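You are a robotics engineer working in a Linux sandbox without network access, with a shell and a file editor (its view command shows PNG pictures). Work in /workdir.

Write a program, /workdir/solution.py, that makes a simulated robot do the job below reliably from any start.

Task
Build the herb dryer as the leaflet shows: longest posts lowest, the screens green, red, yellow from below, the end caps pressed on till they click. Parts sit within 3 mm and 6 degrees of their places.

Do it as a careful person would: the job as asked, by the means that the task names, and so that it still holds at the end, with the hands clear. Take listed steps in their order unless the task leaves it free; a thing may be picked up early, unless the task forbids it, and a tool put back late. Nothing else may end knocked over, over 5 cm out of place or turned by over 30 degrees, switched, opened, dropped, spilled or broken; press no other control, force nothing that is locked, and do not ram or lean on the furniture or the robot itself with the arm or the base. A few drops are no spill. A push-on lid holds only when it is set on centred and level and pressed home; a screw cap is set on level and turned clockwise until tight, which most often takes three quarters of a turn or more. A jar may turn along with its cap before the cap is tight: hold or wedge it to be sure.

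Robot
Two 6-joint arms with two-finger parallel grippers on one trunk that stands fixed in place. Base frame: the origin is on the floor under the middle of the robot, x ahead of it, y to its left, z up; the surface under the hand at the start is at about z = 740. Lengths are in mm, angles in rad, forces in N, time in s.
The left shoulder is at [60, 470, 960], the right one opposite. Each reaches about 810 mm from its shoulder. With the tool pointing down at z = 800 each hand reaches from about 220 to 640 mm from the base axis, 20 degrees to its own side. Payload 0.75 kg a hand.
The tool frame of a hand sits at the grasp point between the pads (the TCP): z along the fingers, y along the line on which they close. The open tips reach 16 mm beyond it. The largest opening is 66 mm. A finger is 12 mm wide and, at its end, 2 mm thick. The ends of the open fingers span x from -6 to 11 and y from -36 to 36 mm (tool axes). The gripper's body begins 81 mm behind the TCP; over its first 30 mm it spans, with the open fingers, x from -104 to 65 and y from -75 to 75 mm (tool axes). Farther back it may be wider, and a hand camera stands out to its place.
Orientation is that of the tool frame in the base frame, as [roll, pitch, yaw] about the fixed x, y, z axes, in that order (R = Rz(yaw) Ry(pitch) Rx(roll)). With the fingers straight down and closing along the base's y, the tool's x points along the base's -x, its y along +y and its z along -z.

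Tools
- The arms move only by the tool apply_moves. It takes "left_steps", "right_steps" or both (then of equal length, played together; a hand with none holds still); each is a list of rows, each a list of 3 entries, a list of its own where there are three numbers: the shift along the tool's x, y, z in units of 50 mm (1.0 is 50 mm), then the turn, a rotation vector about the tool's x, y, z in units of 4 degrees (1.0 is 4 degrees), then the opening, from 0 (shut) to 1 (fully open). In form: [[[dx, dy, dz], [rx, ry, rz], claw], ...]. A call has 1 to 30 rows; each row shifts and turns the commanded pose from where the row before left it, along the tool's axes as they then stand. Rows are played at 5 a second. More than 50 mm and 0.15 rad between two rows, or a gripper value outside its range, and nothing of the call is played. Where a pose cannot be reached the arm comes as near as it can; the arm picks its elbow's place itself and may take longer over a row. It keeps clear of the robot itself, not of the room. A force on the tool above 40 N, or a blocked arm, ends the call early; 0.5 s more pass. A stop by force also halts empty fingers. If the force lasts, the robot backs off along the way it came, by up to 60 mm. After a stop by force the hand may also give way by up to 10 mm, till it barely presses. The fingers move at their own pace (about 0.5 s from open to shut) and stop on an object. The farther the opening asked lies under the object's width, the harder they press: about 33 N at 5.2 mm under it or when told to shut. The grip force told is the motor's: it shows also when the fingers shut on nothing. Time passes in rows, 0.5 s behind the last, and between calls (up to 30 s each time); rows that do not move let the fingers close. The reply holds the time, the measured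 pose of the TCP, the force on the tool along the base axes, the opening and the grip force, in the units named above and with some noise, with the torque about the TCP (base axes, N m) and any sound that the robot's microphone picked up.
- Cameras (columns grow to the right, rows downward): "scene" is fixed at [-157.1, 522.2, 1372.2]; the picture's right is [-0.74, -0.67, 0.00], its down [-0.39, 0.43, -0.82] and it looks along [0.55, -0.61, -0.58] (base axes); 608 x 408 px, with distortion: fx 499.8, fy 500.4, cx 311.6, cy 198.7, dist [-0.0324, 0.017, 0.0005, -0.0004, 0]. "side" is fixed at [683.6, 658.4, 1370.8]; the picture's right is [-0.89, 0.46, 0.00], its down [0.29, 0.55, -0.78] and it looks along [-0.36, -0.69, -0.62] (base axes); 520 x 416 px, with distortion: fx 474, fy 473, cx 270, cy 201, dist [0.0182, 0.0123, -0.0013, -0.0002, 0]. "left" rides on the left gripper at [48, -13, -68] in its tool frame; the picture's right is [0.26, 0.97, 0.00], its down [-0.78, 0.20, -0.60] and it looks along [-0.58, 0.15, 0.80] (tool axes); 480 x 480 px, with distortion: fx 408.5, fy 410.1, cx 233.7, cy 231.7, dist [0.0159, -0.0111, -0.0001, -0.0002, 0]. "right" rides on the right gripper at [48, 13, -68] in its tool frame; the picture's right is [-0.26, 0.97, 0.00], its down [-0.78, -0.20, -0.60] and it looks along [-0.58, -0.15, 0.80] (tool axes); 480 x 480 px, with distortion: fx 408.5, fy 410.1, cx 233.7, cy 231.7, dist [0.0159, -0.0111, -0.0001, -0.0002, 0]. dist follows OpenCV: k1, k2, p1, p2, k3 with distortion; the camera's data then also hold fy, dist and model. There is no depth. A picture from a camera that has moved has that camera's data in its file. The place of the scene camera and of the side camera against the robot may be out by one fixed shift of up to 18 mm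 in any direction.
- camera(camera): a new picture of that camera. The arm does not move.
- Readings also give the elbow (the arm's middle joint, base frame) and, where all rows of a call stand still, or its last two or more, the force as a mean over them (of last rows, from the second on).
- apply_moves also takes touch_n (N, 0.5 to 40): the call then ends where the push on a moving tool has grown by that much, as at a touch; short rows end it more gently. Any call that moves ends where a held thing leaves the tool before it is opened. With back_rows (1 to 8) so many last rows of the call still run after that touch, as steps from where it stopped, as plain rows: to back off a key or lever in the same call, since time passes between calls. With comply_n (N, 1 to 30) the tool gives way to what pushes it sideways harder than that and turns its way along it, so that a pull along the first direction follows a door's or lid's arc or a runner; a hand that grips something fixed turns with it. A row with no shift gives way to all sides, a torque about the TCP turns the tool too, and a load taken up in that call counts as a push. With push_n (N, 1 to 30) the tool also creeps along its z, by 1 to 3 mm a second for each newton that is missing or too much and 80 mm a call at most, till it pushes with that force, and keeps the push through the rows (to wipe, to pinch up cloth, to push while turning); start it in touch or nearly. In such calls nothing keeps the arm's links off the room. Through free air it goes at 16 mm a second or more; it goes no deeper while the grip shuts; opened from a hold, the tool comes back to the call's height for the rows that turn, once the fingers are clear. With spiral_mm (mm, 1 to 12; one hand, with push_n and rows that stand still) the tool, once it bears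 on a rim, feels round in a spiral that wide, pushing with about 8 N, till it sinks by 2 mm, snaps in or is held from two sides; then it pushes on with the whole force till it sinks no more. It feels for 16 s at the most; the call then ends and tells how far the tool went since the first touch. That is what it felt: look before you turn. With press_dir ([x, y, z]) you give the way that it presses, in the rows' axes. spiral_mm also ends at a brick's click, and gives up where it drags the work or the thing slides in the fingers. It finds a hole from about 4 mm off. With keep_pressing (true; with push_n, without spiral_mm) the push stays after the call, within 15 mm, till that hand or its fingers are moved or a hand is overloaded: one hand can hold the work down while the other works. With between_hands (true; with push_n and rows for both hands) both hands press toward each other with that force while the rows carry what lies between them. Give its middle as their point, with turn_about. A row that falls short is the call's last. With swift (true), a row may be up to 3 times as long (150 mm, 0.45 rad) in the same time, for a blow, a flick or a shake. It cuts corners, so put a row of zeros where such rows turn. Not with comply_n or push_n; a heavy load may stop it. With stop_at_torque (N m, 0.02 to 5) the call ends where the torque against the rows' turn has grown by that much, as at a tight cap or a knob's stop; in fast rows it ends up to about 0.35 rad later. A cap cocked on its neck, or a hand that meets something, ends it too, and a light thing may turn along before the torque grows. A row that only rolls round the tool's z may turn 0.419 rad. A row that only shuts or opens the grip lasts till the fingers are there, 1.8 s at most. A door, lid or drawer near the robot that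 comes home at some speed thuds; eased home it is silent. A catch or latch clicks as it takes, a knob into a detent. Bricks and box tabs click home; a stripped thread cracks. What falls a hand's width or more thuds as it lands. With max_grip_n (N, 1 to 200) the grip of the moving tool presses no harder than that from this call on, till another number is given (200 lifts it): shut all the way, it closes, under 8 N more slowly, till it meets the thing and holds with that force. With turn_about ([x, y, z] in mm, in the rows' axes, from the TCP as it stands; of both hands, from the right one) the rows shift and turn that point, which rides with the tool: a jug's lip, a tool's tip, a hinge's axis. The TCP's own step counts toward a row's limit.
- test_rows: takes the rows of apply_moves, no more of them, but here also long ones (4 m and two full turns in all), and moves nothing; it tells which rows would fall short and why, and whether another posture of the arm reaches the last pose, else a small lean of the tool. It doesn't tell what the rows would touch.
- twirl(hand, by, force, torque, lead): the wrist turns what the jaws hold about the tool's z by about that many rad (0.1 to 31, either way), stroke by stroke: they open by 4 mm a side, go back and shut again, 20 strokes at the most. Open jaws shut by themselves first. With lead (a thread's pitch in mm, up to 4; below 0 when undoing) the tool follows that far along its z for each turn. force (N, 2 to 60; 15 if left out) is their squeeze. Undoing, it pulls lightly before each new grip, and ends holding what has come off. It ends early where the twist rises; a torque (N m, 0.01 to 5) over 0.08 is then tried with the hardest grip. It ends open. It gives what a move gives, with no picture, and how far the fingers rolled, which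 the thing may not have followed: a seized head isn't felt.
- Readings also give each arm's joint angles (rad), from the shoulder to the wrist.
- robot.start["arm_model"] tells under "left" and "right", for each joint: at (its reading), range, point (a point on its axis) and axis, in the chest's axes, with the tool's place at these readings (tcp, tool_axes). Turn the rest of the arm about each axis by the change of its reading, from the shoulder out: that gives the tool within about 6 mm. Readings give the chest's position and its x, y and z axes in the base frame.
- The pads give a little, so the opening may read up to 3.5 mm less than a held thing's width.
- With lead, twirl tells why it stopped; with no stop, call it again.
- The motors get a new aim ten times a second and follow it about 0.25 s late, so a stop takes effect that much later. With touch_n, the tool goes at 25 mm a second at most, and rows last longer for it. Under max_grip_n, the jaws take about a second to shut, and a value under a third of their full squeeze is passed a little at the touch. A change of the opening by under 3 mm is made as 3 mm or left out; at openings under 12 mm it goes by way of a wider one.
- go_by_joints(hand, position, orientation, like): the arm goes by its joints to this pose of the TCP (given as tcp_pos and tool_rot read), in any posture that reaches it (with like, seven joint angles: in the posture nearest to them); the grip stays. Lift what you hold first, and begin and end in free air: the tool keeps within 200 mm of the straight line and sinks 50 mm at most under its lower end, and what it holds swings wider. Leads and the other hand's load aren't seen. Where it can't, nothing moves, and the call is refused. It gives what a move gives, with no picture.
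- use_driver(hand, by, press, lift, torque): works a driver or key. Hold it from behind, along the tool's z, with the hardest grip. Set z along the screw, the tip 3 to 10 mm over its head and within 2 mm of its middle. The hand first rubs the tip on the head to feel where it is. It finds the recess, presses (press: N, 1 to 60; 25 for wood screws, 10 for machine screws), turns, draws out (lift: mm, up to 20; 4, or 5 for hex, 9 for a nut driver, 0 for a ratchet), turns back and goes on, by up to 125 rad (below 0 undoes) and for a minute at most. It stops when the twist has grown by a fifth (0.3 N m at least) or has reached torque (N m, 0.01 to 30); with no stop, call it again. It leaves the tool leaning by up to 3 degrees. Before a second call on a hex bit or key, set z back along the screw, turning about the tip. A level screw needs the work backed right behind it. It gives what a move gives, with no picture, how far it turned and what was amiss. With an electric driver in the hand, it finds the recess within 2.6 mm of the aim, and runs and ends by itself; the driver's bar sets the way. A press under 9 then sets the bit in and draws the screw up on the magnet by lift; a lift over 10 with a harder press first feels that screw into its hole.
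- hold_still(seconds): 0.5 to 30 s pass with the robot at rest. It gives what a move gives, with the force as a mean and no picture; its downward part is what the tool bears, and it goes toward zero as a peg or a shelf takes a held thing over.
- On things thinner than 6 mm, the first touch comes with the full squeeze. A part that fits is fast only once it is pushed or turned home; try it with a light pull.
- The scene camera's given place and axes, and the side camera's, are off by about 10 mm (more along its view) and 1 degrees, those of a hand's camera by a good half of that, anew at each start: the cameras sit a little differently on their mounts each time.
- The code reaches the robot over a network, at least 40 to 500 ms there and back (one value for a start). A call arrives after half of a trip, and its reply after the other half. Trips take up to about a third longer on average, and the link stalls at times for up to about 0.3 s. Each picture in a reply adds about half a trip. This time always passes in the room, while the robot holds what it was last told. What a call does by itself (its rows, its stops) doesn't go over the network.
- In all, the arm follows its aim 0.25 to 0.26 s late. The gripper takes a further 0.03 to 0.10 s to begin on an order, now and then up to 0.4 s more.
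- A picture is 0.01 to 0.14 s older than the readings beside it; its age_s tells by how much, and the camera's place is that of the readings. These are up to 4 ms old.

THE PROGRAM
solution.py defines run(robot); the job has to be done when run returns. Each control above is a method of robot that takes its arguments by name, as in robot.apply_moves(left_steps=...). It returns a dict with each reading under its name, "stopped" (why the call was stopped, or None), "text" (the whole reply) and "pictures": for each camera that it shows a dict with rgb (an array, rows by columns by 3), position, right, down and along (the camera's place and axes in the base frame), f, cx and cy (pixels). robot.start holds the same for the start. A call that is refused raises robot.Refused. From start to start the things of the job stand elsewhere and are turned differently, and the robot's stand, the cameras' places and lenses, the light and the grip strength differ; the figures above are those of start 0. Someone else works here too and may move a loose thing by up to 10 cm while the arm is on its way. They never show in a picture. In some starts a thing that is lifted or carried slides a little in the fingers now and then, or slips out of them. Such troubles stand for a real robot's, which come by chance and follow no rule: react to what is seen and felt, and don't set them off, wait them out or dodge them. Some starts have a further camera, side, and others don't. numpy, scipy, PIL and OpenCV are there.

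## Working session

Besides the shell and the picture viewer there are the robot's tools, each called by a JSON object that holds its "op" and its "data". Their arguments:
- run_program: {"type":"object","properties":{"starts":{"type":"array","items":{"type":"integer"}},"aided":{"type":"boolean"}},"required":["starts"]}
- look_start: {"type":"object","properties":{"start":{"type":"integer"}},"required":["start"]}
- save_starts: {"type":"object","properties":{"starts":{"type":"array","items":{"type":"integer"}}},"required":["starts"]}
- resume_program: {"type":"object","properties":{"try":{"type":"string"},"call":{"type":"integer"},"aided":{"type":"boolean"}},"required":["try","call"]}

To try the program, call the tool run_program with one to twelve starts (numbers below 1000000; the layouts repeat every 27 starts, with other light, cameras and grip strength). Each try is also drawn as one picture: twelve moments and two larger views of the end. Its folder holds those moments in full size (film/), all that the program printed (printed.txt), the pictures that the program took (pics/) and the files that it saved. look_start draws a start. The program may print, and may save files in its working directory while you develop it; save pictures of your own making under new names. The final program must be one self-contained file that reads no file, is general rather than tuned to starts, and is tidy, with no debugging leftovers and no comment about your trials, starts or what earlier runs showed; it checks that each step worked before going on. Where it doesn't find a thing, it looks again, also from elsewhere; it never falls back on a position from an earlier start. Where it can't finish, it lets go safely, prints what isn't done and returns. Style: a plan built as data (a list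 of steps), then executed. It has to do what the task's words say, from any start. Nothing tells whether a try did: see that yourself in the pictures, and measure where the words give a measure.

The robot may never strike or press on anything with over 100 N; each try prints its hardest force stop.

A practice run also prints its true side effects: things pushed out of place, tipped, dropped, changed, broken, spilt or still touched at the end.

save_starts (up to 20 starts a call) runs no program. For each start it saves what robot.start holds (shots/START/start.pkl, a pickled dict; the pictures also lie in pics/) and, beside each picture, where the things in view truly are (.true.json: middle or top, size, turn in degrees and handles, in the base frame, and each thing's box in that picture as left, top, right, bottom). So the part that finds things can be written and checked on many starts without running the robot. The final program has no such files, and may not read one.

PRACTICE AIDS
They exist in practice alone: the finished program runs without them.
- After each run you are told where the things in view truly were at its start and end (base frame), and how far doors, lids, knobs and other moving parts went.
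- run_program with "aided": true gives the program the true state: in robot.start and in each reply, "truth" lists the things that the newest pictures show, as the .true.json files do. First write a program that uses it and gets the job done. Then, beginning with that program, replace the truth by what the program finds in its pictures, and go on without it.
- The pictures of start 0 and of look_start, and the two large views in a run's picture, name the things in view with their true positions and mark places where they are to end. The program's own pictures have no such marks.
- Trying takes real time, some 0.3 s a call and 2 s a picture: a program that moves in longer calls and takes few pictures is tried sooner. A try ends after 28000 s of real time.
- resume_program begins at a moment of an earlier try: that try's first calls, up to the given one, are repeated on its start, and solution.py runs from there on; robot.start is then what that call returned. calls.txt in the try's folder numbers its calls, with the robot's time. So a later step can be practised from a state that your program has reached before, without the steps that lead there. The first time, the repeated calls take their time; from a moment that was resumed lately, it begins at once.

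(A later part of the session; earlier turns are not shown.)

View /workdir/v/a.png

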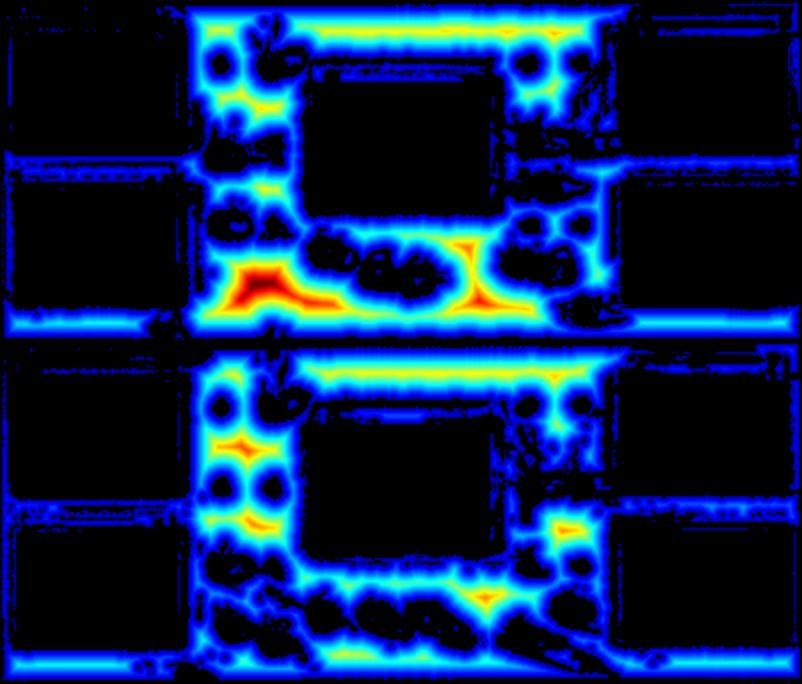

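```bash
cd /workdir; ls -la . mod exp; wc -l mod/*
```

```text
.:
total 832
drwxr-xr-x 11 agent agent   4096 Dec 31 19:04 .
drwxr-xr-x 22 root  root    4096 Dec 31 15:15 ..
-rw-r--r--  1 agent agent    834 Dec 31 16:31 G.pkl
-rw-r--r--  1 agent agent   5506 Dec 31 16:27 ba.py
-rw-r--r--  1 agent agent   1195 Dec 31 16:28 ba2.py
-rw-r--r--  1 agent agent    595 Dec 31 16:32 ba3.py
-rwxr-xr-x  1 agent agent    237 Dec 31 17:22 build.sh
-rw-r--r--  1 agent agent   4073 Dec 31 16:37 cal.pkl
-rw-r--r--  1 agent agent   1781 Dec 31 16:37 cal.py
-rw-r--r--  1 agent agent    286 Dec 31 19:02 edit.py
drwxr-xr-x  2 agent agent   4096 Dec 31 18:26 exp
-rw-r--r--  1 agent agent   2086 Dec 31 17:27 fing.py
-rw-r--r--  1 agent agent   1810 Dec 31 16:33 fit1.py
-rw-r--r--  1 agent agent   1251 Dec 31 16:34 fit2.py
-rw-r--r--  1 agent agent   1322 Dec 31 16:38 fr1.py
-rw-r--r--  1 agent agent    677 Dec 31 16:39 fr2.py
-rw-r--r--  1 agent agent   4217 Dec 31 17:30 geo.py
-rw-r--r--  1 agent agent   5328 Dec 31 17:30 geo2.py
-rw-r--r--  1 agent agent   1949 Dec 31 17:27 inh.py
-rw-r--r--  1 agent agent   1037 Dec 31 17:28 jl.py
-rw-r--r--  1 agent agent    654 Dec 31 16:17 lay.py
-rw-r--r--  1 agent agent    951 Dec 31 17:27 lib.py
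-rw-r--r--  1 agent agent   9354 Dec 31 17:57 mock.py
drwxr-xr-x  2 agent agent   4096 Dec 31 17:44 mod
-rw-r--r--  1 agent agent    607 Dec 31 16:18 mont.py
drwxr-xr-x  2 agent agent   4096 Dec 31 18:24 old_mod_ctx2
-rw-r--r--  1 agent agent 268423 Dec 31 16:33 p1.pkl
-rw-r--r--  1 agent agent 268559 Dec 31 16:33 p2.pkl
drwxr-xr-x  2 agent agent   4096 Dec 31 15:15 pics
drwxr-xr-x 32 agent agent   4096 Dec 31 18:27 runs
-rw-r--r--  1 agent agent    595 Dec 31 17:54 see.py
drwxr-xr-x 42 agent agent   4096 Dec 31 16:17 shots
-rw-r--r--  1 agent agent  67260 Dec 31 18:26 solution.py
drwxr-xr-x  2 agent agent   4096 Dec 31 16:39 src
drwxr-xr-x  3 agent agent   4096 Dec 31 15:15 start0
-rw-r--r--  1 agent agent   1912 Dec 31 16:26 t1.py
-rw-r--r--  1 agent agent   1276 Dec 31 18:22 t10.py
-rw-r--r--  1 agent agent    482 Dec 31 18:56 t11.py
-rw-r--r--  1 agent agent   1530 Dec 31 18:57 t12.py
-rw-r--r--  1 agent agent    448 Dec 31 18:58 t13.py
-rw-r--r--  1 agent agent   1486 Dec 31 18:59 t14.py
-rw-r--r--  1 agent agent    932 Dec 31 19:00 t15.py
-rw-r--r--  1 agent agent   1213 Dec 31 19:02 t16.py
-rw-r--r--  1 agent agent    515 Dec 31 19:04 t17.py
-rw-r--r--  1 agent agent    828 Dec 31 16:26 t2.py
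-rw-r--r--  1 agent agent    816 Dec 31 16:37 t3.py
-rw-r--r--  1 agent agent    802 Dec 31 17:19 t4.py
-rw-r--r--  1 agent agent    597 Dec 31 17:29 t5.py
-rw-r--r--  1 agent agent   1042 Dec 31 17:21 t6.py
-rw-r--r--  1 agent agent    634 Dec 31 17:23 t7.py
-rw-r--r--  1 agent agent    701 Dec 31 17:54 t8.py
-rw-r--r--  1 agent agent   1342 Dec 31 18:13 t9.py
-rw-r--r--  1 agent agent   1456 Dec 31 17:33 tcal.py
-rw-r--r--  1 agent agent    997 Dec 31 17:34 tcal2.py
-rw-r--r--  1 agent agent    263 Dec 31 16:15 up.py
drwxr-xr-x  2 agent agent   4096 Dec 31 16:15 v

exp:
total 56
drwxr-xr-x  2 agent agent 4096 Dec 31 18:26 .
drwxr-xr-x 11 agent agent 4096 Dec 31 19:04 ..
-rw-r--r--  1 agent agent 2008 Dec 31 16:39 base.py
-rw-r--r--  1 agent agent 3662 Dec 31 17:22 cal_data.py
-rw-r--r--  1 agent agent 2285 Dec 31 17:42 common.py
-rw-r--r--  1 agent agent 2457 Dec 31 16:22 e2.py
-rw-r--r--  1 agent agent 1233 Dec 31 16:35 e3.py
-rw-r--r--  1 agent agent  530 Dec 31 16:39 e4.py
-rw-r--r--  1 agent agent 3900 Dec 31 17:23 e5.py
-rw-r--r--  1 agent agent 1228 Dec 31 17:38 e6.py
-rw-r--r--  1 agent agent 4065 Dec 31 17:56 e7.py
-rw-r--r--  1 agent agent 5073 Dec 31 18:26 e8.py
-rw-r--r--  1 agent agent  134 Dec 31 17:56 v1.py

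mod:
total 100
drwxr-xr-x  2 agent agent  4096 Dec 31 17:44 .
drwxr-xr-x 11 agent agent  4096 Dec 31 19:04 ..
-rw-r--r--  1 agent agent  5098 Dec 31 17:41 a_geom.py
-rw-r--r--  1 agent agent  4336 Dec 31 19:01 a_shapes.py
-rw-r--r--  1 agent agent  9512 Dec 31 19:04 b_kit.py
-rw-r--r--  1 agent agent  8719 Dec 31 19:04 c_arm.py
-rw-r--r--  1 agent agent  9845 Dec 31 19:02 d_vision.py
-rw-r--r--  1 agent agent  6637 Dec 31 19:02 d_xcalib.py
-rw-r--r--  1 agent agent  3635 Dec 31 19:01 e_plan.py
-rw-r--r--  1 agent agent 11588 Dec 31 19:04 f_site.py
-rw-r--r--  1 agent agent 13254 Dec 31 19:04 g_hand.py
  139 mod/a_geom.py
  112 mod/a_shapes.py
  180 mod/b_kit.py
  168 mod/c_arm.py
  170 mod/d_vision.py
  131 mod/d_xcalib.py
   79 mod/e_plan.py
  237 mod/f_site.py
  255 mod/g_hand.py
 1471 total
```

```bash
cd /workdir; cat mod/a_geom.py mod/a_shapes.py mod/b_kit.py
```

```text
"""Builds the herb dryer: posts, screens, cover and end caps, stacked as on the leaflet.

The hand cameras first calibrate both arms on the base plate and find the parts. The plan is a
list of steps; for each one a part is chosen, looked at, gripped, measured in the hand, set on its
pins and looked at again. Lengths are in mm, angles in rad; poses are 4 x 4 matrices.
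"""
from collections import namedtuple
from itertools import product

import cv2
import numpy as np
from scipy.optimize import least_squares
from scipy.spatial.transform import Rotation


# ---------------------------------------------------------------- poses

UP = np.array([0.0, 0.0, 1.0])


def unit(v):
    v = np.asarray(v, float)
    return v / (np.linalg.norm(v, axis=-1, keepdims=True) + 1e-12)


def rot(v):
    return Rotation.from_rotvec(np.array(v, float)).as_matrix()


def rotvec(R):
    return Rotation.from_matrix(np.array(R, float)).as_rotvec()


def turn(axis, angle):
    """Rotation(s) about the x, y or z axis (0, 1, 2)."""
    c, s = np.cos(angle), np.sin(angle)
    i, j = (axis + 1) % 3, (axis + 2) % 3
    R = np.zeros(np.shape(angle) + (3, 3))
    R[..., axis, axis] = 1
    R[..., i, i], R[..., i, j], R[..., j, i], R[..., j, j] = c, -s, s, c
    return R


def frame(R=np.eye(3), p=(0, 0, 0)):
    T = np.zeros(np.broadcast_shapes(np.shape(R)[:-2], np.shape(p)[:-1]) + (4, 4))
    T[..., :3, :3], T[..., :3, 3], T[..., 3, 3] = R, p, 1
    return T


def inv(T):
    R = np.swapaxes(T[..., :3, :3], -1, -2)
    return frame(R, -(R @ T[..., :3, 3:])[..., 0])


def apply(T, points):
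    """Points (n, 3) carried by one pose, or by each of many."""
    moved = np.asarray(points, float) @ np.swapaxes(T[..., :3, :3], -1, -2)
    return moved + (T[:3, 3] if T.ndim == 2 else T[..., None, :3, 3])


def shifted(T, by):
    return frame(T[..., :3, :3], T[..., :3, 3] + by)


def nudge(x):
    """The pose of a small motion (turn, shift)."""
    return frame(rot(x[..., :3]), x[..., 3:])


def between(A, B):
    """The small motion (turn, shift) from A to B, in A's axes."""
    D = inv(A) @ B
    return np.concatenate([rotvec(D[..., :3, :3]), D[..., :3, 3]], -1)


def motion(A, B):
    """The small motion (turn, shift) from A to B, along the base axes."""
    return np.concatenate([rotvec(B[..., :3, :3] @ A[:3, :3].T), B[..., :3, 3] - A[:3, 3]], -1)


def distance(a, b=0):
    return np.linalg.norm(np.asarray(a) - b, axis=-1)


# ---------------------------------------------------------------- kinematics

SIDE = {"left": 1, "right": -1}
SHOULDER = {hand: np.array([60.0, 470 * side, 960]) for hand, side in SIDE.items()}
READING_SIGNS = {"left": np.array([-1, 1, 1, -1, 1, -1]), "right": np.ones(6)}
UPPER_ARM, FOREARM, HAND = np.array([59.55, 0, 300]), 300.0, 199.75
JOINT_LOW = np.array([-3.054, -1.815, 0.035, -3.054, -1.8326, -3.054])
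JOINT_HIGH = np.array([3.054, 1.2217, 3.107, 3.054, 2.199, 3.054])
FLANGE = turn(1, np.pi / 2)


def links(hand, q):
    """Elbow, wrist and tool pose for joint angles (..., 6)."""
    waist = turn(2, q[..., 0])
    elbow = SHOULDER[hand] + waist @ turn(1, q[..., 1]) @ UPPER_ARM
    forearm = waist @ turn(1, q[..., 1] + q[..., 2] - np.pi / 2)
    wrist = elbow + FOREARM * forearm[..., 0]
    R = forearm @ turn(0, q[..., 3]) @ turn(1, q[..., 4]) @ turn(0, q[..., 5]) @ FLANGE
    return elbow, wrist, frame(R, wrist + HAND * R[..., 2])


def forward(hand, q):
    return links(hand, q)[2]


def inverse(hand, T, bend=1):
    """Joint angles for tool poses, with the wrist bent one way or the other; NaN out of reach."""
    w = T[..., :3, 3] - HAND * T[..., :3, 2] - SHOULDER[hand]
    radius, span, upper = np.hypot(w[..., 0], w[..., 1]), distance(w), distance(UPPER_ARM)
    cosine = (upper ** 2 + span ** 2 - FOREARM ** 2) / (2 * upper * span)
    lean = np.arctan2(radius, w[..., 2]) - np.arccos(np.where(np.abs(cosine) < 0.999, cosine, np.nan))
    waist = np.arctan2(w[..., 1], w[..., 0])
    shoulder = lean - np.arctan2(UPPER_ARM[0], UPPER_ARM[2])
    pitch = np.arctan2(upper * np.cos(lean) - w[..., 2], radius - upper * np.sin(lean))
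    M = turn(1, -pitch) @ turn(2, -waist) @ T[..., :3, :3] @ FLANGE.T
    return np.stack([waist, shoulder, pitch + np.pi / 2 - shoulder,
                     np.arctan2(bend * M[..., 1, 0], -bend * M[..., 2, 0]),
                     bend * np.arccos(np.clip(M[..., 0, 0], -1, 1)),
                     np.arctan2(bend * M[..., 0, 1], bend * M[..., 0, 2])], -1)


def nearest_inverse(hand, T, near):
    first, second = inverse(hand, T, 1), inverse(hand, T, -1)
    return np.where((distance(first, near) <= distance(second, near))[..., None], first, second)


def joint_margin(q):
    """How far the joints are from their limits; below zero beyond them."""
    return np.nan_to_num(np.minimum(q - JOINT_LOW, JOINT_HIGH - q).min(-1), nan=-1)


def jacobian(hand, q, held=np.eye(4)):
    """Turn and shift along the base axes, for each joint's motion, of a pose that rides on the tool."""
    T, moved = forward(hand, q) @ held, forward(hand, q + 1e-5 * np.eye(6)) @ held
    return motion(T, moved).T / 1e-5


# ---------------------------------------------------------------- solids and outlines

Outline = namedtuple("Outline", "points tangents")
Solid = namedtuple("Solid", "pose half round")


def box(low, high):
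    low, high = np.array(low, float), np.array(high, float)
    return Solid(frame(p=(low + high) / 2), np.abs(high - low) / 2, False)


def cylinder(radius, bottom, top, at=(0, 0, 0)):
    return Solid(frame(p=at + UP * (bottom + top) / 2), np.array([radius, radius, (top - bottom) / 2]), True)


def moved_solids(T, solids):
    return [solid._replace(pose=T @ solid.pose) for solid in solids]


def gap_to(solid, points):
    """Signed distance of points from a solid."""
    p = np.abs(apply(inv(solid.pose), points))
    if solid.round:
        excess = np.stack([np.hypot(p[:, 0], p[:, 1]), p[:, 2]], -1) - solid.half[1:]
    else:
        excess = p - solid.half
    return distance(np.maximum(excess, 0)) + np.minimum(excess.max(-1), 0)


def top_of(solid):
    return solid.pose[2, 3] + np.abs(solid.pose[2, :3]) @ solid.half


def joined(outlines):
    return Outline(*(np.vstack(column) for column in zip(*outlines)))


def carried(T, outline):
    return Outline(apply(T, outline.points), outline.tangents @ T[:3, :3].T)


def chosen(table, which):
    """Some rows of an outline or of another table."""
    return type(table)(*(column[which] for column in table))


def thinned(outline, count):
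    return chosen(outline, np.linspace(0, len(outline.points) - 1, min(count, len(outline.points))).astype(int))


def edge(a, b, step):
    a, b = np.array(a, float), np.array(b, float)
    count = max(int(distance(a, b) / step + 0.5), 1)
    return Outline(a + (np.arange(count)[:, None] + 0.5) / count * (b - a), np.tile(unit(b - a), (count, 1)))


def arc(radius, z, angles, at=(0, 0, 0)):
    c, s = np.cos(angles), np.sin(angles)
    return Outline(np.c_[radius * c, radius * s, z + 0 * c] + at, np.c_[-s, c, 0 * c])


def ring_angles(radius, step):
    count = max(8, int(2 * np.pi * radius / step))
    return (np.arange(count) + 0.5) * 2 * np.pi / count


def rectangle(a, b, z, step):
    corners = [(a, b, z), (-a, b, z), (-a, -b, z), (a, -b, z)]
    return [edge(p, q, step) for p, q in zip(corners, corners[1:] + corners[:1])]


def block_edges(a, b, bottom, top):
    upright = [edge((s * a, t * b, bottom), (s * a, t * b, top), 3) for s in (1, -1) for t in (1, -1)]
    return rectangle(a, b, top, 3) + rectangle(a, b, bottom, 5) + upright


def turned_outline(profile, eye, step):
    """The silhouette and the sharp rims of a solid of revolution, as seen from `eye`."""
    away, facing = np.hypot(eye[0], eye[1]) + 1e-9, np.arctan2(eye[1], eye[0])
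    slopes, parts = np.diff(profile, axis=0), []
    for (r, z), (dr, dz) in zip(profile, slopes):
        cosine = (r + dr / dz * (eye[2] - z)) / away if dz > 0 else 1
        if abs(cosine) < 1:
            for angle in facing + np.arccos(cosine) * np.array([1, -1]):
                out = np.array([np.cos(angle), np.sin(angle), 0])
                parts.append(edge(r * out + z * UP, (r + dr) * out + (z + dz) * UP, step))
    for (r, z), below, above in zip(profile[1:], slopes, slopes[1:]):
        angles = ring_angles(r, step)
        lower, upper = (dz * (away * np.cos(angles) - r) > dr * (eye[2] - z) for dr, dz in (below, above))
        if below[0] * above[1] > below[1] * above[0]:
            parts.append(arc(r, z, facing + angles[(lower | upper) if below @ above == 0 else (lower != upper)]))
    return joined(parts)


def hidden(eye, points, solids):
    """Which points lie behind one of the solids."""
    behind = np.zeros(len(points), bool)
    for solid in solids:
        T, half = inv(solid.pose), solid.half - 0.3
        start = apply(T, eye)
        ray = apply(T, points) - start + 1e-9
        ends = (np.array([-half, half])[:, None] - start) / ray
        enter, leave = ends.min(0), ends.max(0)
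        if solid.round:
            square = (ray[:, :2] ** 2).sum(1)
            middle = -(ray[:, :2] @ start[:2]) / square
            spread = np.sqrt(np.maximum(middle ** 2 - (start[:2] @ start[:2] - half[0] ** 2) / square, 0))
            enter[:, :2], leave[:, :2] = (middle - spread)[:, None], (middle + spread)[:, None]
        behind |= np.maximum(enter.max(1), 0) < np.minimum(leave.min(1), 1)
    return behind


# ---------------------------------------------------------------- the kit and the gripper

TABLE, MAT, SLATS, PLATE_TOP = 740.0, 752.0, 760.0, 772.0
CORNERS = np.array([[46.0, 70, 0], [46, -70, 0], [-46, 70, 0], [-46, -70, 0]])
POST_RADIUS, PIN_RADIUS, HOLE_RADIUS, CHAMFER, STUD_HEIGHT = 10.0, 4.0, 4.5, 1.5, 10.5
BEVEL = 0.4     # edges are eased, so they show this far inside

Grasps = namedtuple("Grasps", "pose width opening cost")


def balls(xs, ys, zs, radius):
    return np.array(list(product(xs, ys, zs, [radius])), float)


def gripper_balls(hand):
    """Balls (x, y, z, radius) that cover the shut gripper, and the way each moves as it opens."""
    finger = [balls([-1, 4, 9], [0, 2], [16], 0)]
    for z in (12, 7, 1, -6, -14, -23, -33, -44, -56, -68):
        back = min(16 - z, 66)
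        radius = 1 + 0.14 * back
        low, high = -1 - 0.44 * back + radius, 9 + 0.31 * back - radius
        finger.append(balls(np.linspace(low, high, 4), [0.08 * back + radius], [z], radius))
    finger = np.vstack(finger)
    body = np.vstack([balls([-7, 9], np.linspace(-64, 64, 9), [-85], 14),
                      balls([52], [-14 * SIDE[hand]], [-80, -98], 16),
                      balls([30], [-7 * SIDE[hand]], [-98], 16),
                      balls([-96, -76, -56], [-12, 12], [-108, -124], 17),
                      balls([0], [0], [-130, -160, -200], 43)])
    opens = np.repeat([0.5, -0.5, 0], [len(finger), len(finger), len(body)])
    return np.vstack([finger, finger * [1, -1, 1, 1], body]), opens


def pinch(point, along, tilt, flip, depth):
    """Tool pose that grips `point`, leaning by `tilt` toward `along`, the tips `depth` past it."""
    z = np.sin(tilt) * np.asarray(along, float) - np.cos(tilt) * UP
    y = flip * np.cross(UP, along)
    R = np.stack([np.cross(y, z), y, z], -1)
    return frame(R, point - R @ [3.5, 0, 16 - depth])


def grasp_table(rows):
    return Grasps(*(np.array(column) for column in zip(*rows)))


class Turned:
    """A part that is round about its z axis: a post or a cap. The origin is under its foot."""
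    round = True

    def __init__(self, name, colour, profile, seat, squeeze):
        self.name, self.colour, self.seat, self.squeeze = name, np.array(colour), seat, squeeze
        self.profile, self.count, self.anchor = np.array(profile, float), 4, seat / 2 * UP
        self.radius, self.height = self.profile.max(0)
        self.solids = [cylinder(min(r, next_r), z, next_z)
                       for (r, z), (next_r, next_z) in zip(profile, profile[1:]) if next_z > z]
        heights = np.linspace(self.radius - 2, seat - self.radius + 2, 4)
        ring = np.linspace(0, 2 * np.pi, 8, endpoint=False)
        self.balls = np.vstack([balls([0], [0], heights, self.radius - 2)]
                               + [balls([self.radius * np.cos(a)], [self.radius * np.sin(a)], [0, seat], 0)
                                  for a in ring])
        if self.height > seat + 1:
            self.balls = np.vstack([self.balls, balls([0], [0], np.linspace(seat, self.height - 4, 4), 4)])

    def outline(self, eye):
        whole = turned_outline(self.profile, eye, np.clip(distance(eye) / 90, 1, 2.5))
        return chosen(whole, ~hidden(eye, whole.points, self.solids))

    def rests(self, fallen):
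        """The turns in which it may rest, and the height of its anchor in each."""
        if not fallen:
            return [(np.eye(3), self.seat / 2)]
        lying = [(turn(2, yaw) @ turn(1, np.pi / 2), self.radius) for yaw in np.radians(np.arange(0, 360, 12))]
        return self.rests(False) + lying + [(turn(0, np.pi), self.seat / 2)] * (self is CAP)

    def grasps(self, lying=False):
        """Ways to hold it, up to a turn about its axis. Standing, it is best held steeply with the camera behind."""
        places = [(9, 0), (11.5, 0.4)] if self is CAP else [(self.seat - 11, 0), (self.seat - 6, 0.5)]
        depths = [(6, 0), (3.5, 1.5), (1.5, 4)] if lying else [(10, 0), (6, 0.6)]
        tilts = np.radians(np.arange(30, 151, 10) if lying else np.arange(10, 71, 10))
        return grasp_table([(pinch(z * UP, (1, 0, 0), tilt, flip, depth), 2 * self.radius, 2 * (self.radius + gap),
                             a + b + c + (0 if lying else 5 * max(tilt - 0.5, 0) + 0.5 * (flip < 0)))
                            for (z, a), (depth, b), (gap, c), tilt, flip
                            in product(places, depths, [(9, 0), (5.5, 0.6)], tilts, (1, -1))])

    def presses(self):
        """Poses in which the shut fingertips stand just over its top."""
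        return grasp_table([(pinch(self.height * UP + [3, 0, 6], (1, 0, 0), tilt, 1, 0), 0, 0, 5 * tilt)
                            for tilt in np.radians(np.arange(0, 61, 10))])


class Frame:
    """A screen or the cover. The origin is under its middle, its long sides run along y."""
    round, squeeze = False, 200
    half = np.array([57.0, 81.0])

    def __init__(self, name, colour, seat, handle=False):
        self.name, self.colour, self.seat, self.handle = name, np.array(colour), seat, handle
        self.count, self.anchor = 1, np.array([51, 0, seat])
        self.height = seat + 18 * handle
        (a, b), signs = self.half, (1, -1)
        self.solids = ([box((s * a, -b, 0), (s * (a - 12), b, seat)) for s in signs]
                       + [box((-a, s * b, 0), (a, s * (b - 12), seat)) for s in signs]
                       + [box((s * a, t * b, 0), (s * (a - 22), t * (b - 22), seat)) for s in signs for t in signs]
                       + [box((-a, -b, 0), (a, b, 1.5))])
        top = seat - BEVEL / 2
        lines = block_edges(a, b, BEVEL / 2, top) + [arc(HOLE_RADIUS, top, ring_angles(HOLE_RADIUS, 2), c) for c in CORNERS]
        for s, t in product(signs, signs):
            rim = np.array([(a - 12, 8 * handle), (a - 12, b - 22), (a - 22, b - 22), (a - 22, b - 12), (0, b - 12)])
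            rim = np.c_[rim * [s, t], np.full(5, top)]
            lines += [edge(p, q, 3) for p, q in zip(rim, rim[1:])]
        if handle:
            self.solids += [box((-a, -8, 0), (a, 8, seat)), box((-22, -6, seat), (22, 6, self.height))]
            lines += block_edges(22, 6, seat, self.height)
        self.lines = joined(lines)
        r = min(seat / 2, 6)
        self.balls = np.vstack([balls(np.linspace(r - a, a - r, 8), np.linspace(r - b, b - r, 11), [r], r),
                                balls([-a, a], [-b, b], [0, seat], 0)])

    def outline(self, eye):
        return chosen(self.lines, ~hidden(eye, self.lines.points, self.solids))

    def rests(self, fallen):
        """The turns in which it may rest, and the height of its anchor in each."""
        return [(turn(2, yaw), self.seat + (SLATS - MAT) * (not fallen)) for yaw in np.radians(np.arange(-90, 90, 5))]

    def grasps(self, lying=False):
        """Ways to hold it: a screen by a wall, the cover by its handle."""
        x, y = np.eye(3)[:2]
        if self.handle:
            places = [((0, 0, self.seat + 10), x, 12, 0), ((0, 0, self.seat + 10), y, 44, 2)]
        else:
            places = [(s * 51 * x + t * y + 11 * UP, y, 12, abs(t) / 12) for s in (1, -1) for t in range(-30, 31, 10)]
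            places += [(s * 75 * y + t * x + 11 * UP, x, 12, 1 + abs(t) / 10) for s in (1, -1) for t in (-10, 0, 10)]
        rows = []
        for (point, along, width, cost), tilt, flip in product(places, np.radians(np.arange(-65, 66, 5)), (1, -1)):
            T = pinch(np.array(point, float), along, tilt, flip, 8)
            tips = apply(T, [[-1, 0, 16], [9, 0, 16]])[:, 2].min()
            rows.append((shifted(T, (point[2] - 6.5 - tips) * UP), width, width + 18, cost))
        return grasp_table(rows)


class Plate:
    """The base plate with its studs. The origin is in the middle of its top."""
    name, height = "base plate", 0
    half = np.array([64.8, 89.6])
    stud = np.array([(0, 0), (3.8, 0), (3.8, STUD_HEIGHT - CHAMFER), (3.8 - CHAMFER, STUD_HEIGHT), (0, STUD_HEIGHT)])
    solids = [box((*-half, MAT - PLATE_TOP), (*half, -BEVEL))] + [cylinder(3.8, 0, STUD_HEIGHT - CHAMFER, c) for c in CORNERS]
    lines = joined(block_edges(*half, MAT - PLATE_TOP + BEVEL, -BEVEL))

    def outline(self, eye):
        whole = joined([self.lines] + [carried(frame(p=c), turned_outline(self.stud, eye - c, 1.2)) for c in CORNERS])
        return chosen(whole, ~hidden(eye, whole.points, self.solids))


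class Mat:
    """The work mat. The origin is in the middle of its top."""
    name, height = "mat", 0
    half = np.array([170.0, 400])
    solids = [box((*-half, TABLE - MAT), (*half, 0))]

    def outline(self, eye):
        return joined(rectangle(*self.half, 0, 8))


def post(name, colour, body, length):
    return Turned(name, colour, [(0, BEVEL), (POST_RADIUS, BEVEL), (POST_RADIUS, body - BEVEL), (PIN_RADIUS, body - BEVEL),
                         (PIN_RADIUS, length - CHAMFER), (PIN_RADIUS - CHAMFER, length), (0, length)], body, 14)


# Colours are red, green and blue as multiples of the plate's grey.
PLATE, MAT_SLAB = Plate(), Mat()
LONG = post("long post", (0.95, 0.6, 0.35), 56, 84)
MEDIUM = post("medium post", (1.5, 1.22, 0.88), 42, 70)
SHORT = post("short post", (0.47, 0.37, 0.3), 28, 65)
CAP = Turned("end cap", (0.36, 0.82, 1.5), [(0, BEVEL), (10.45, BEVEL), (10.45, 13.4), (8.1, 19), (0, 19)], 19, 200)
GREEN = Frame("green screen", (0.8, 1.5, 0.92), 18)
RED = Frame("red screen", (1.75, 0.53, 0.67), 18)
YELLOW = Frame("yellow screen", (2.35, 1.9, 0.52), 18)
COVER = Frame("muslin cover", (2.3, 2.25, 2.15), 9, handle=True)
```

```bash
cd /workdir; cat mod/c_arm.py
```

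```text
# ---------------------------------------------------------------- one arm

FULL_OPENING = 66.0
LAG = np.array([[-2, 7, -3, -3, -1, -3], [3, 50, 13, 3, 6, 3]]) / 1000     # reading less aim: rising, falling
FINE = np.array([0.5, 0.5, 0.7, 2, 1.5, 3]) / 1000                         # joint errors not worth a move
DOUBT = np.array([[1, 2, 3, 2, 3, 3], [1.5, 6, 5, 3, 3.5, 3]]) / 1000      # scatter of a step: onward, reversed
STIFFNESS = np.array([43, 265, 227, 10.4, 37, 10.4]) * 1000                # of the joints, in N mm per rad
SUBSETS = np.array(list(product((0, 1), repeat=6))[1:])


class Trouble(Exception):
    """A step did not go as planned."""


class Arm:
    """Moves one arm along joint paths, making up for its friction and for the errors of its readings."""

    def __init__(self, robot, hand):
        self.robot, self.hand, self.other, self.cap = robot, hand, None, None
        self.offsets, self.base = np.zeros(6), np.zeros(3)
        self.lag, self.way = LAG.copy(), np.zeros(6)
        self.opening = FULL_OPENING
        self.note(robot.start)
        self.aim = self.q

    def note(self, reply):
        """Takes the joint angles that agree best with the readings of the joints and of the tool."""
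        hand, weights = self.hand, np.array([300, 300, 300, 10, 10, 10])
        reading = frame(Rotation.from_euler("xyz", reply[hand + "_tool_rot"]).as_matrix(), reply[hand + "_tcp_pos"])
        q = np.delete(reply[hand + "_joint angles"], 2) * READING_SIGNS[hand]
        A = np.vstack([weights[:, None] * jacobian(hand, q), 100 * np.eye(6)])
        error = np.r_[weights * motion(forward(hand, q), reading), np.zeros(6)]
        self.q = q + np.linalg.lstsq(A, error, rcond=None)[0]
        self.width, self.force = reply[hand + "_grip_width"], np.array(reply[hand + "_contact_force"])

    def order(self, control, **arguments):
        reply = getattr(self.robot, control)(**arguments)
        self.note(reply)
        self.other.note(reply)
        if self.cap and "snap" in str(reply.get("heard")):
            self.cap.clicked = True
        if reply["stopped"]:
            self.aim = self.q
            raise Trouble("the %s arm was stopped: %s" % (self.hand, reply["stopped"]))

    def pose(self, q=None):
        """Where the tool truly is at these readings."""
        return shifted(forward(self.hand, (self.q if q is None else q) + self.offsets), self.base)

    def solve(self, T, bend):
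        """The readings at which the tool is truly at T."""
        return inverse(self.hand, shifted(T, -self.base), bend) - self.offsets

    def solve_near(self, T, q=None):
        near = (self.q if q is None else q) + self.offsets
        return nearest_inverse(self.hand, shifted(T, -self.base), near) - self.offsets

    def lags(self, q):
        """Reading less aim, rising and falling; the shoulder's grows with the reach."""
        reach = distance(links(self.hand, q)[1][:2], SHOULDER[self.hand][:2]) - 450
        return self.lag + np.outer([1.5e-5, 1e-4], [0, reach, 0, 0, 0, 0])

    def aims_for(self, path):
        """Aims that lead the joints through the path, and which joints move."""
        at, aim, moved, aims = self.q, self.aim, np.zeros(6, bool), []
        for q in path:
            moves = np.abs(q - at) > FINE
            self.way, moved = np.where(moves, np.sign(q - at), self.way), moved | moves
            lag = np.where(self.way > 0, *self.lags(q))
            if not aims and len(path) > 1:
                aims.append(np.where(moves, at - lag, aim))
            aim, at = np.where(moves, q - lag, aim), np.where(moves, q, at)
            aims.append(aim)
        return list(np.clip(aims, JOINT_LOW + 0.005, JOINT_HIGH - 0.005)), moved

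    def learn_lag(self, moved):
        surprise = self.q - self.aim - self.lags(self.q)
        self.lag += 0.5 * np.clip(surprise, -0.02, 0.02) * (moved & (self.way == [[1], [-1]]))

    def play(self, aims, **options):
        """Sends rows that lead through the aims."""
        fine = [self.aim]
        for aim in aims:
            step = between(forward(self.hand, fine[-1]), forward(self.hand, aim))
            count = int(max(distance(step[3:]) / 44, distance(step[:3]) / 0.13)) + 1
            fine += list(np.linspace(fine[-1], aim, count + 1)[1:])
        poses, claw = forward(self.hand, np.array(fine)), float(self.opening / FULL_OPENING)
        rows = [[(step[3:] / 50).tolist(), (np.degrees(step[:3]) / 4).tolist(), claw]
                for step in between(poses[:-1], poses[1:])]
        for first in range(0, len(rows), 30):
            self.order("apply_moves", **{self.hand + "_steps": rows[first:first + 30]}, **options)
        self.aim = aims[-1]

    def follow(self, path, free=True):
        """Goes through the joint path; in free air it learns the lag from where the joints end."""
        aims, moved = self.aims_for(path)
        self.play(aims)
        if free:
            if distance(self.pose()[:3, 3], self.pose(path[-1])[:3, 3]) > 25:
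                raise Trouble("the %s arm fell short" % self.hand)
            self.learn_lag(moved)

    def line(self, T, step=20.0):
        """The joint path on which the tool goes straight to T; near the wrist's dead point its turn gives way."""
        start, weights = self.pose(), np.array([100, 100, 100, 1, 1, 1])
        change = motion(start, T)
        count = int(min(max(distance(change[3:]) / step, distance(change[:3]) / 0.06), 25)) + 1
        path = [self.q]
        for part in np.arange(1, count + 1)[:, None] / count * change:
            goal, q = frame(rot(part[:3]) @ start[:3, :3], start[:3, 3] + part[3:]), path[-1]
            for _ in range(3):
                A = np.vstack([weights[:, None] * jacobian(self.hand, q + self.offsets), 5 * np.eye(6)])
                error = np.r_[weights * motion(self.pose(q), goal), 5 * (path[-1] - q)]
                q = np.clip(q + np.linalg.lstsq(A, error, rcond=None)[0], JOINT_LOW, JOINT_HIGH)
            if distance(weights * motion(self.pose(q), goal)) > 6 or np.abs(q - path[-1]).max() > 0.5:
                raise Trouble("out of reach")
            path.append(q)
        return path[1:]

    def go(self, T, step=20.0, free=True):
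        self.follow(self.line(T, step), free)

    def trim(self, held, goal, weights, free=True):
        """A small move of a pose that rides on the tool toward its goal, by the joints that follow best."""
        error = weights * motion(self.pose() @ held, goal)
        J = weights[:, None] * jacobian(self.hand, self.q + self.offsets, held)
        A = J * SUBSETS[:, None]
        moves = np.linalg.solve(A.transpose(0, 2, 1) @ A + 20 * np.eye(6), (error @ A)[..., None])[..., 0]
        doubt = np.where(np.sign(moves) == self.way, *DOUBT) * SUBSETS * distance(J.T)
        best = np.argmin(((moves @ J.T - error) ** 2 + 0.5 * doubt ** 2).sum(1))
        self.follow([self.q + moves[best]], free)

    def swing(self, q, halvings=3):
        """Goes by the joints through free air, in legs that keep near the straight line."""
        tips = forward(self.hand, np.linspace(self.q, q, 9))[:, :3, 3]
        bow, sink = distance(tips, np.linspace(tips[0], tips[-1], 9)).max(), tips[[0, -1], 2].min() - tips[:, 2].min()
        if not halvings or (bow < 100 and sink < 30):
            aim = self.aims_for([q])[0][0]
            T = forward(self.hand, aim)
            try:
                self.order("go_by_joints", hand=self.hand, position=T[:3, 3].tolist(),
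                           orientation=Rotation.from_matrix(T[:3, :3]).as_euler("xyz").tolist(),
                           like=np.insert(aim * READING_SIGNS[self.hand], 2, 0).tolist())
                self.aim = aim
                return
            except self.robot.Refused as refusal:
                if not halvings:
                    raise Trouble("the %s arm finds no way: %s" % (self.hand, refusal))
        self.swing((self.q + q) / 2, halvings - 1)
        self.swing(q, halvings - 1)

    def bear_down(self, forces, enough):
        """Pushes straight down ever harder, holding the joints in place, until `enough()`; then eases off."""
        q, aim, held = self.q, self.aim, np.zeros(6)
        give = -jacobian(self.hand, q)[5] / STIFFNESS
        for force in forces:
            self.play([aim + force * give + held] * 2)
            held += 0.7 * (q - self.q) * [1, 0, 1, 1, 1, 1]
            LOG_('  push', force, motion(self.pose(q), self.pose())[3:], self.force, 1000 * (self.q - q), 1000 * held, enough())
            if enough():
                break
        self.play(list(np.linspace(self.aim, aim, 4)[1:]))

    def grip(self, opening, **options):
        self.opening = opening
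        self.play([self.aim] * 2, **options)
```

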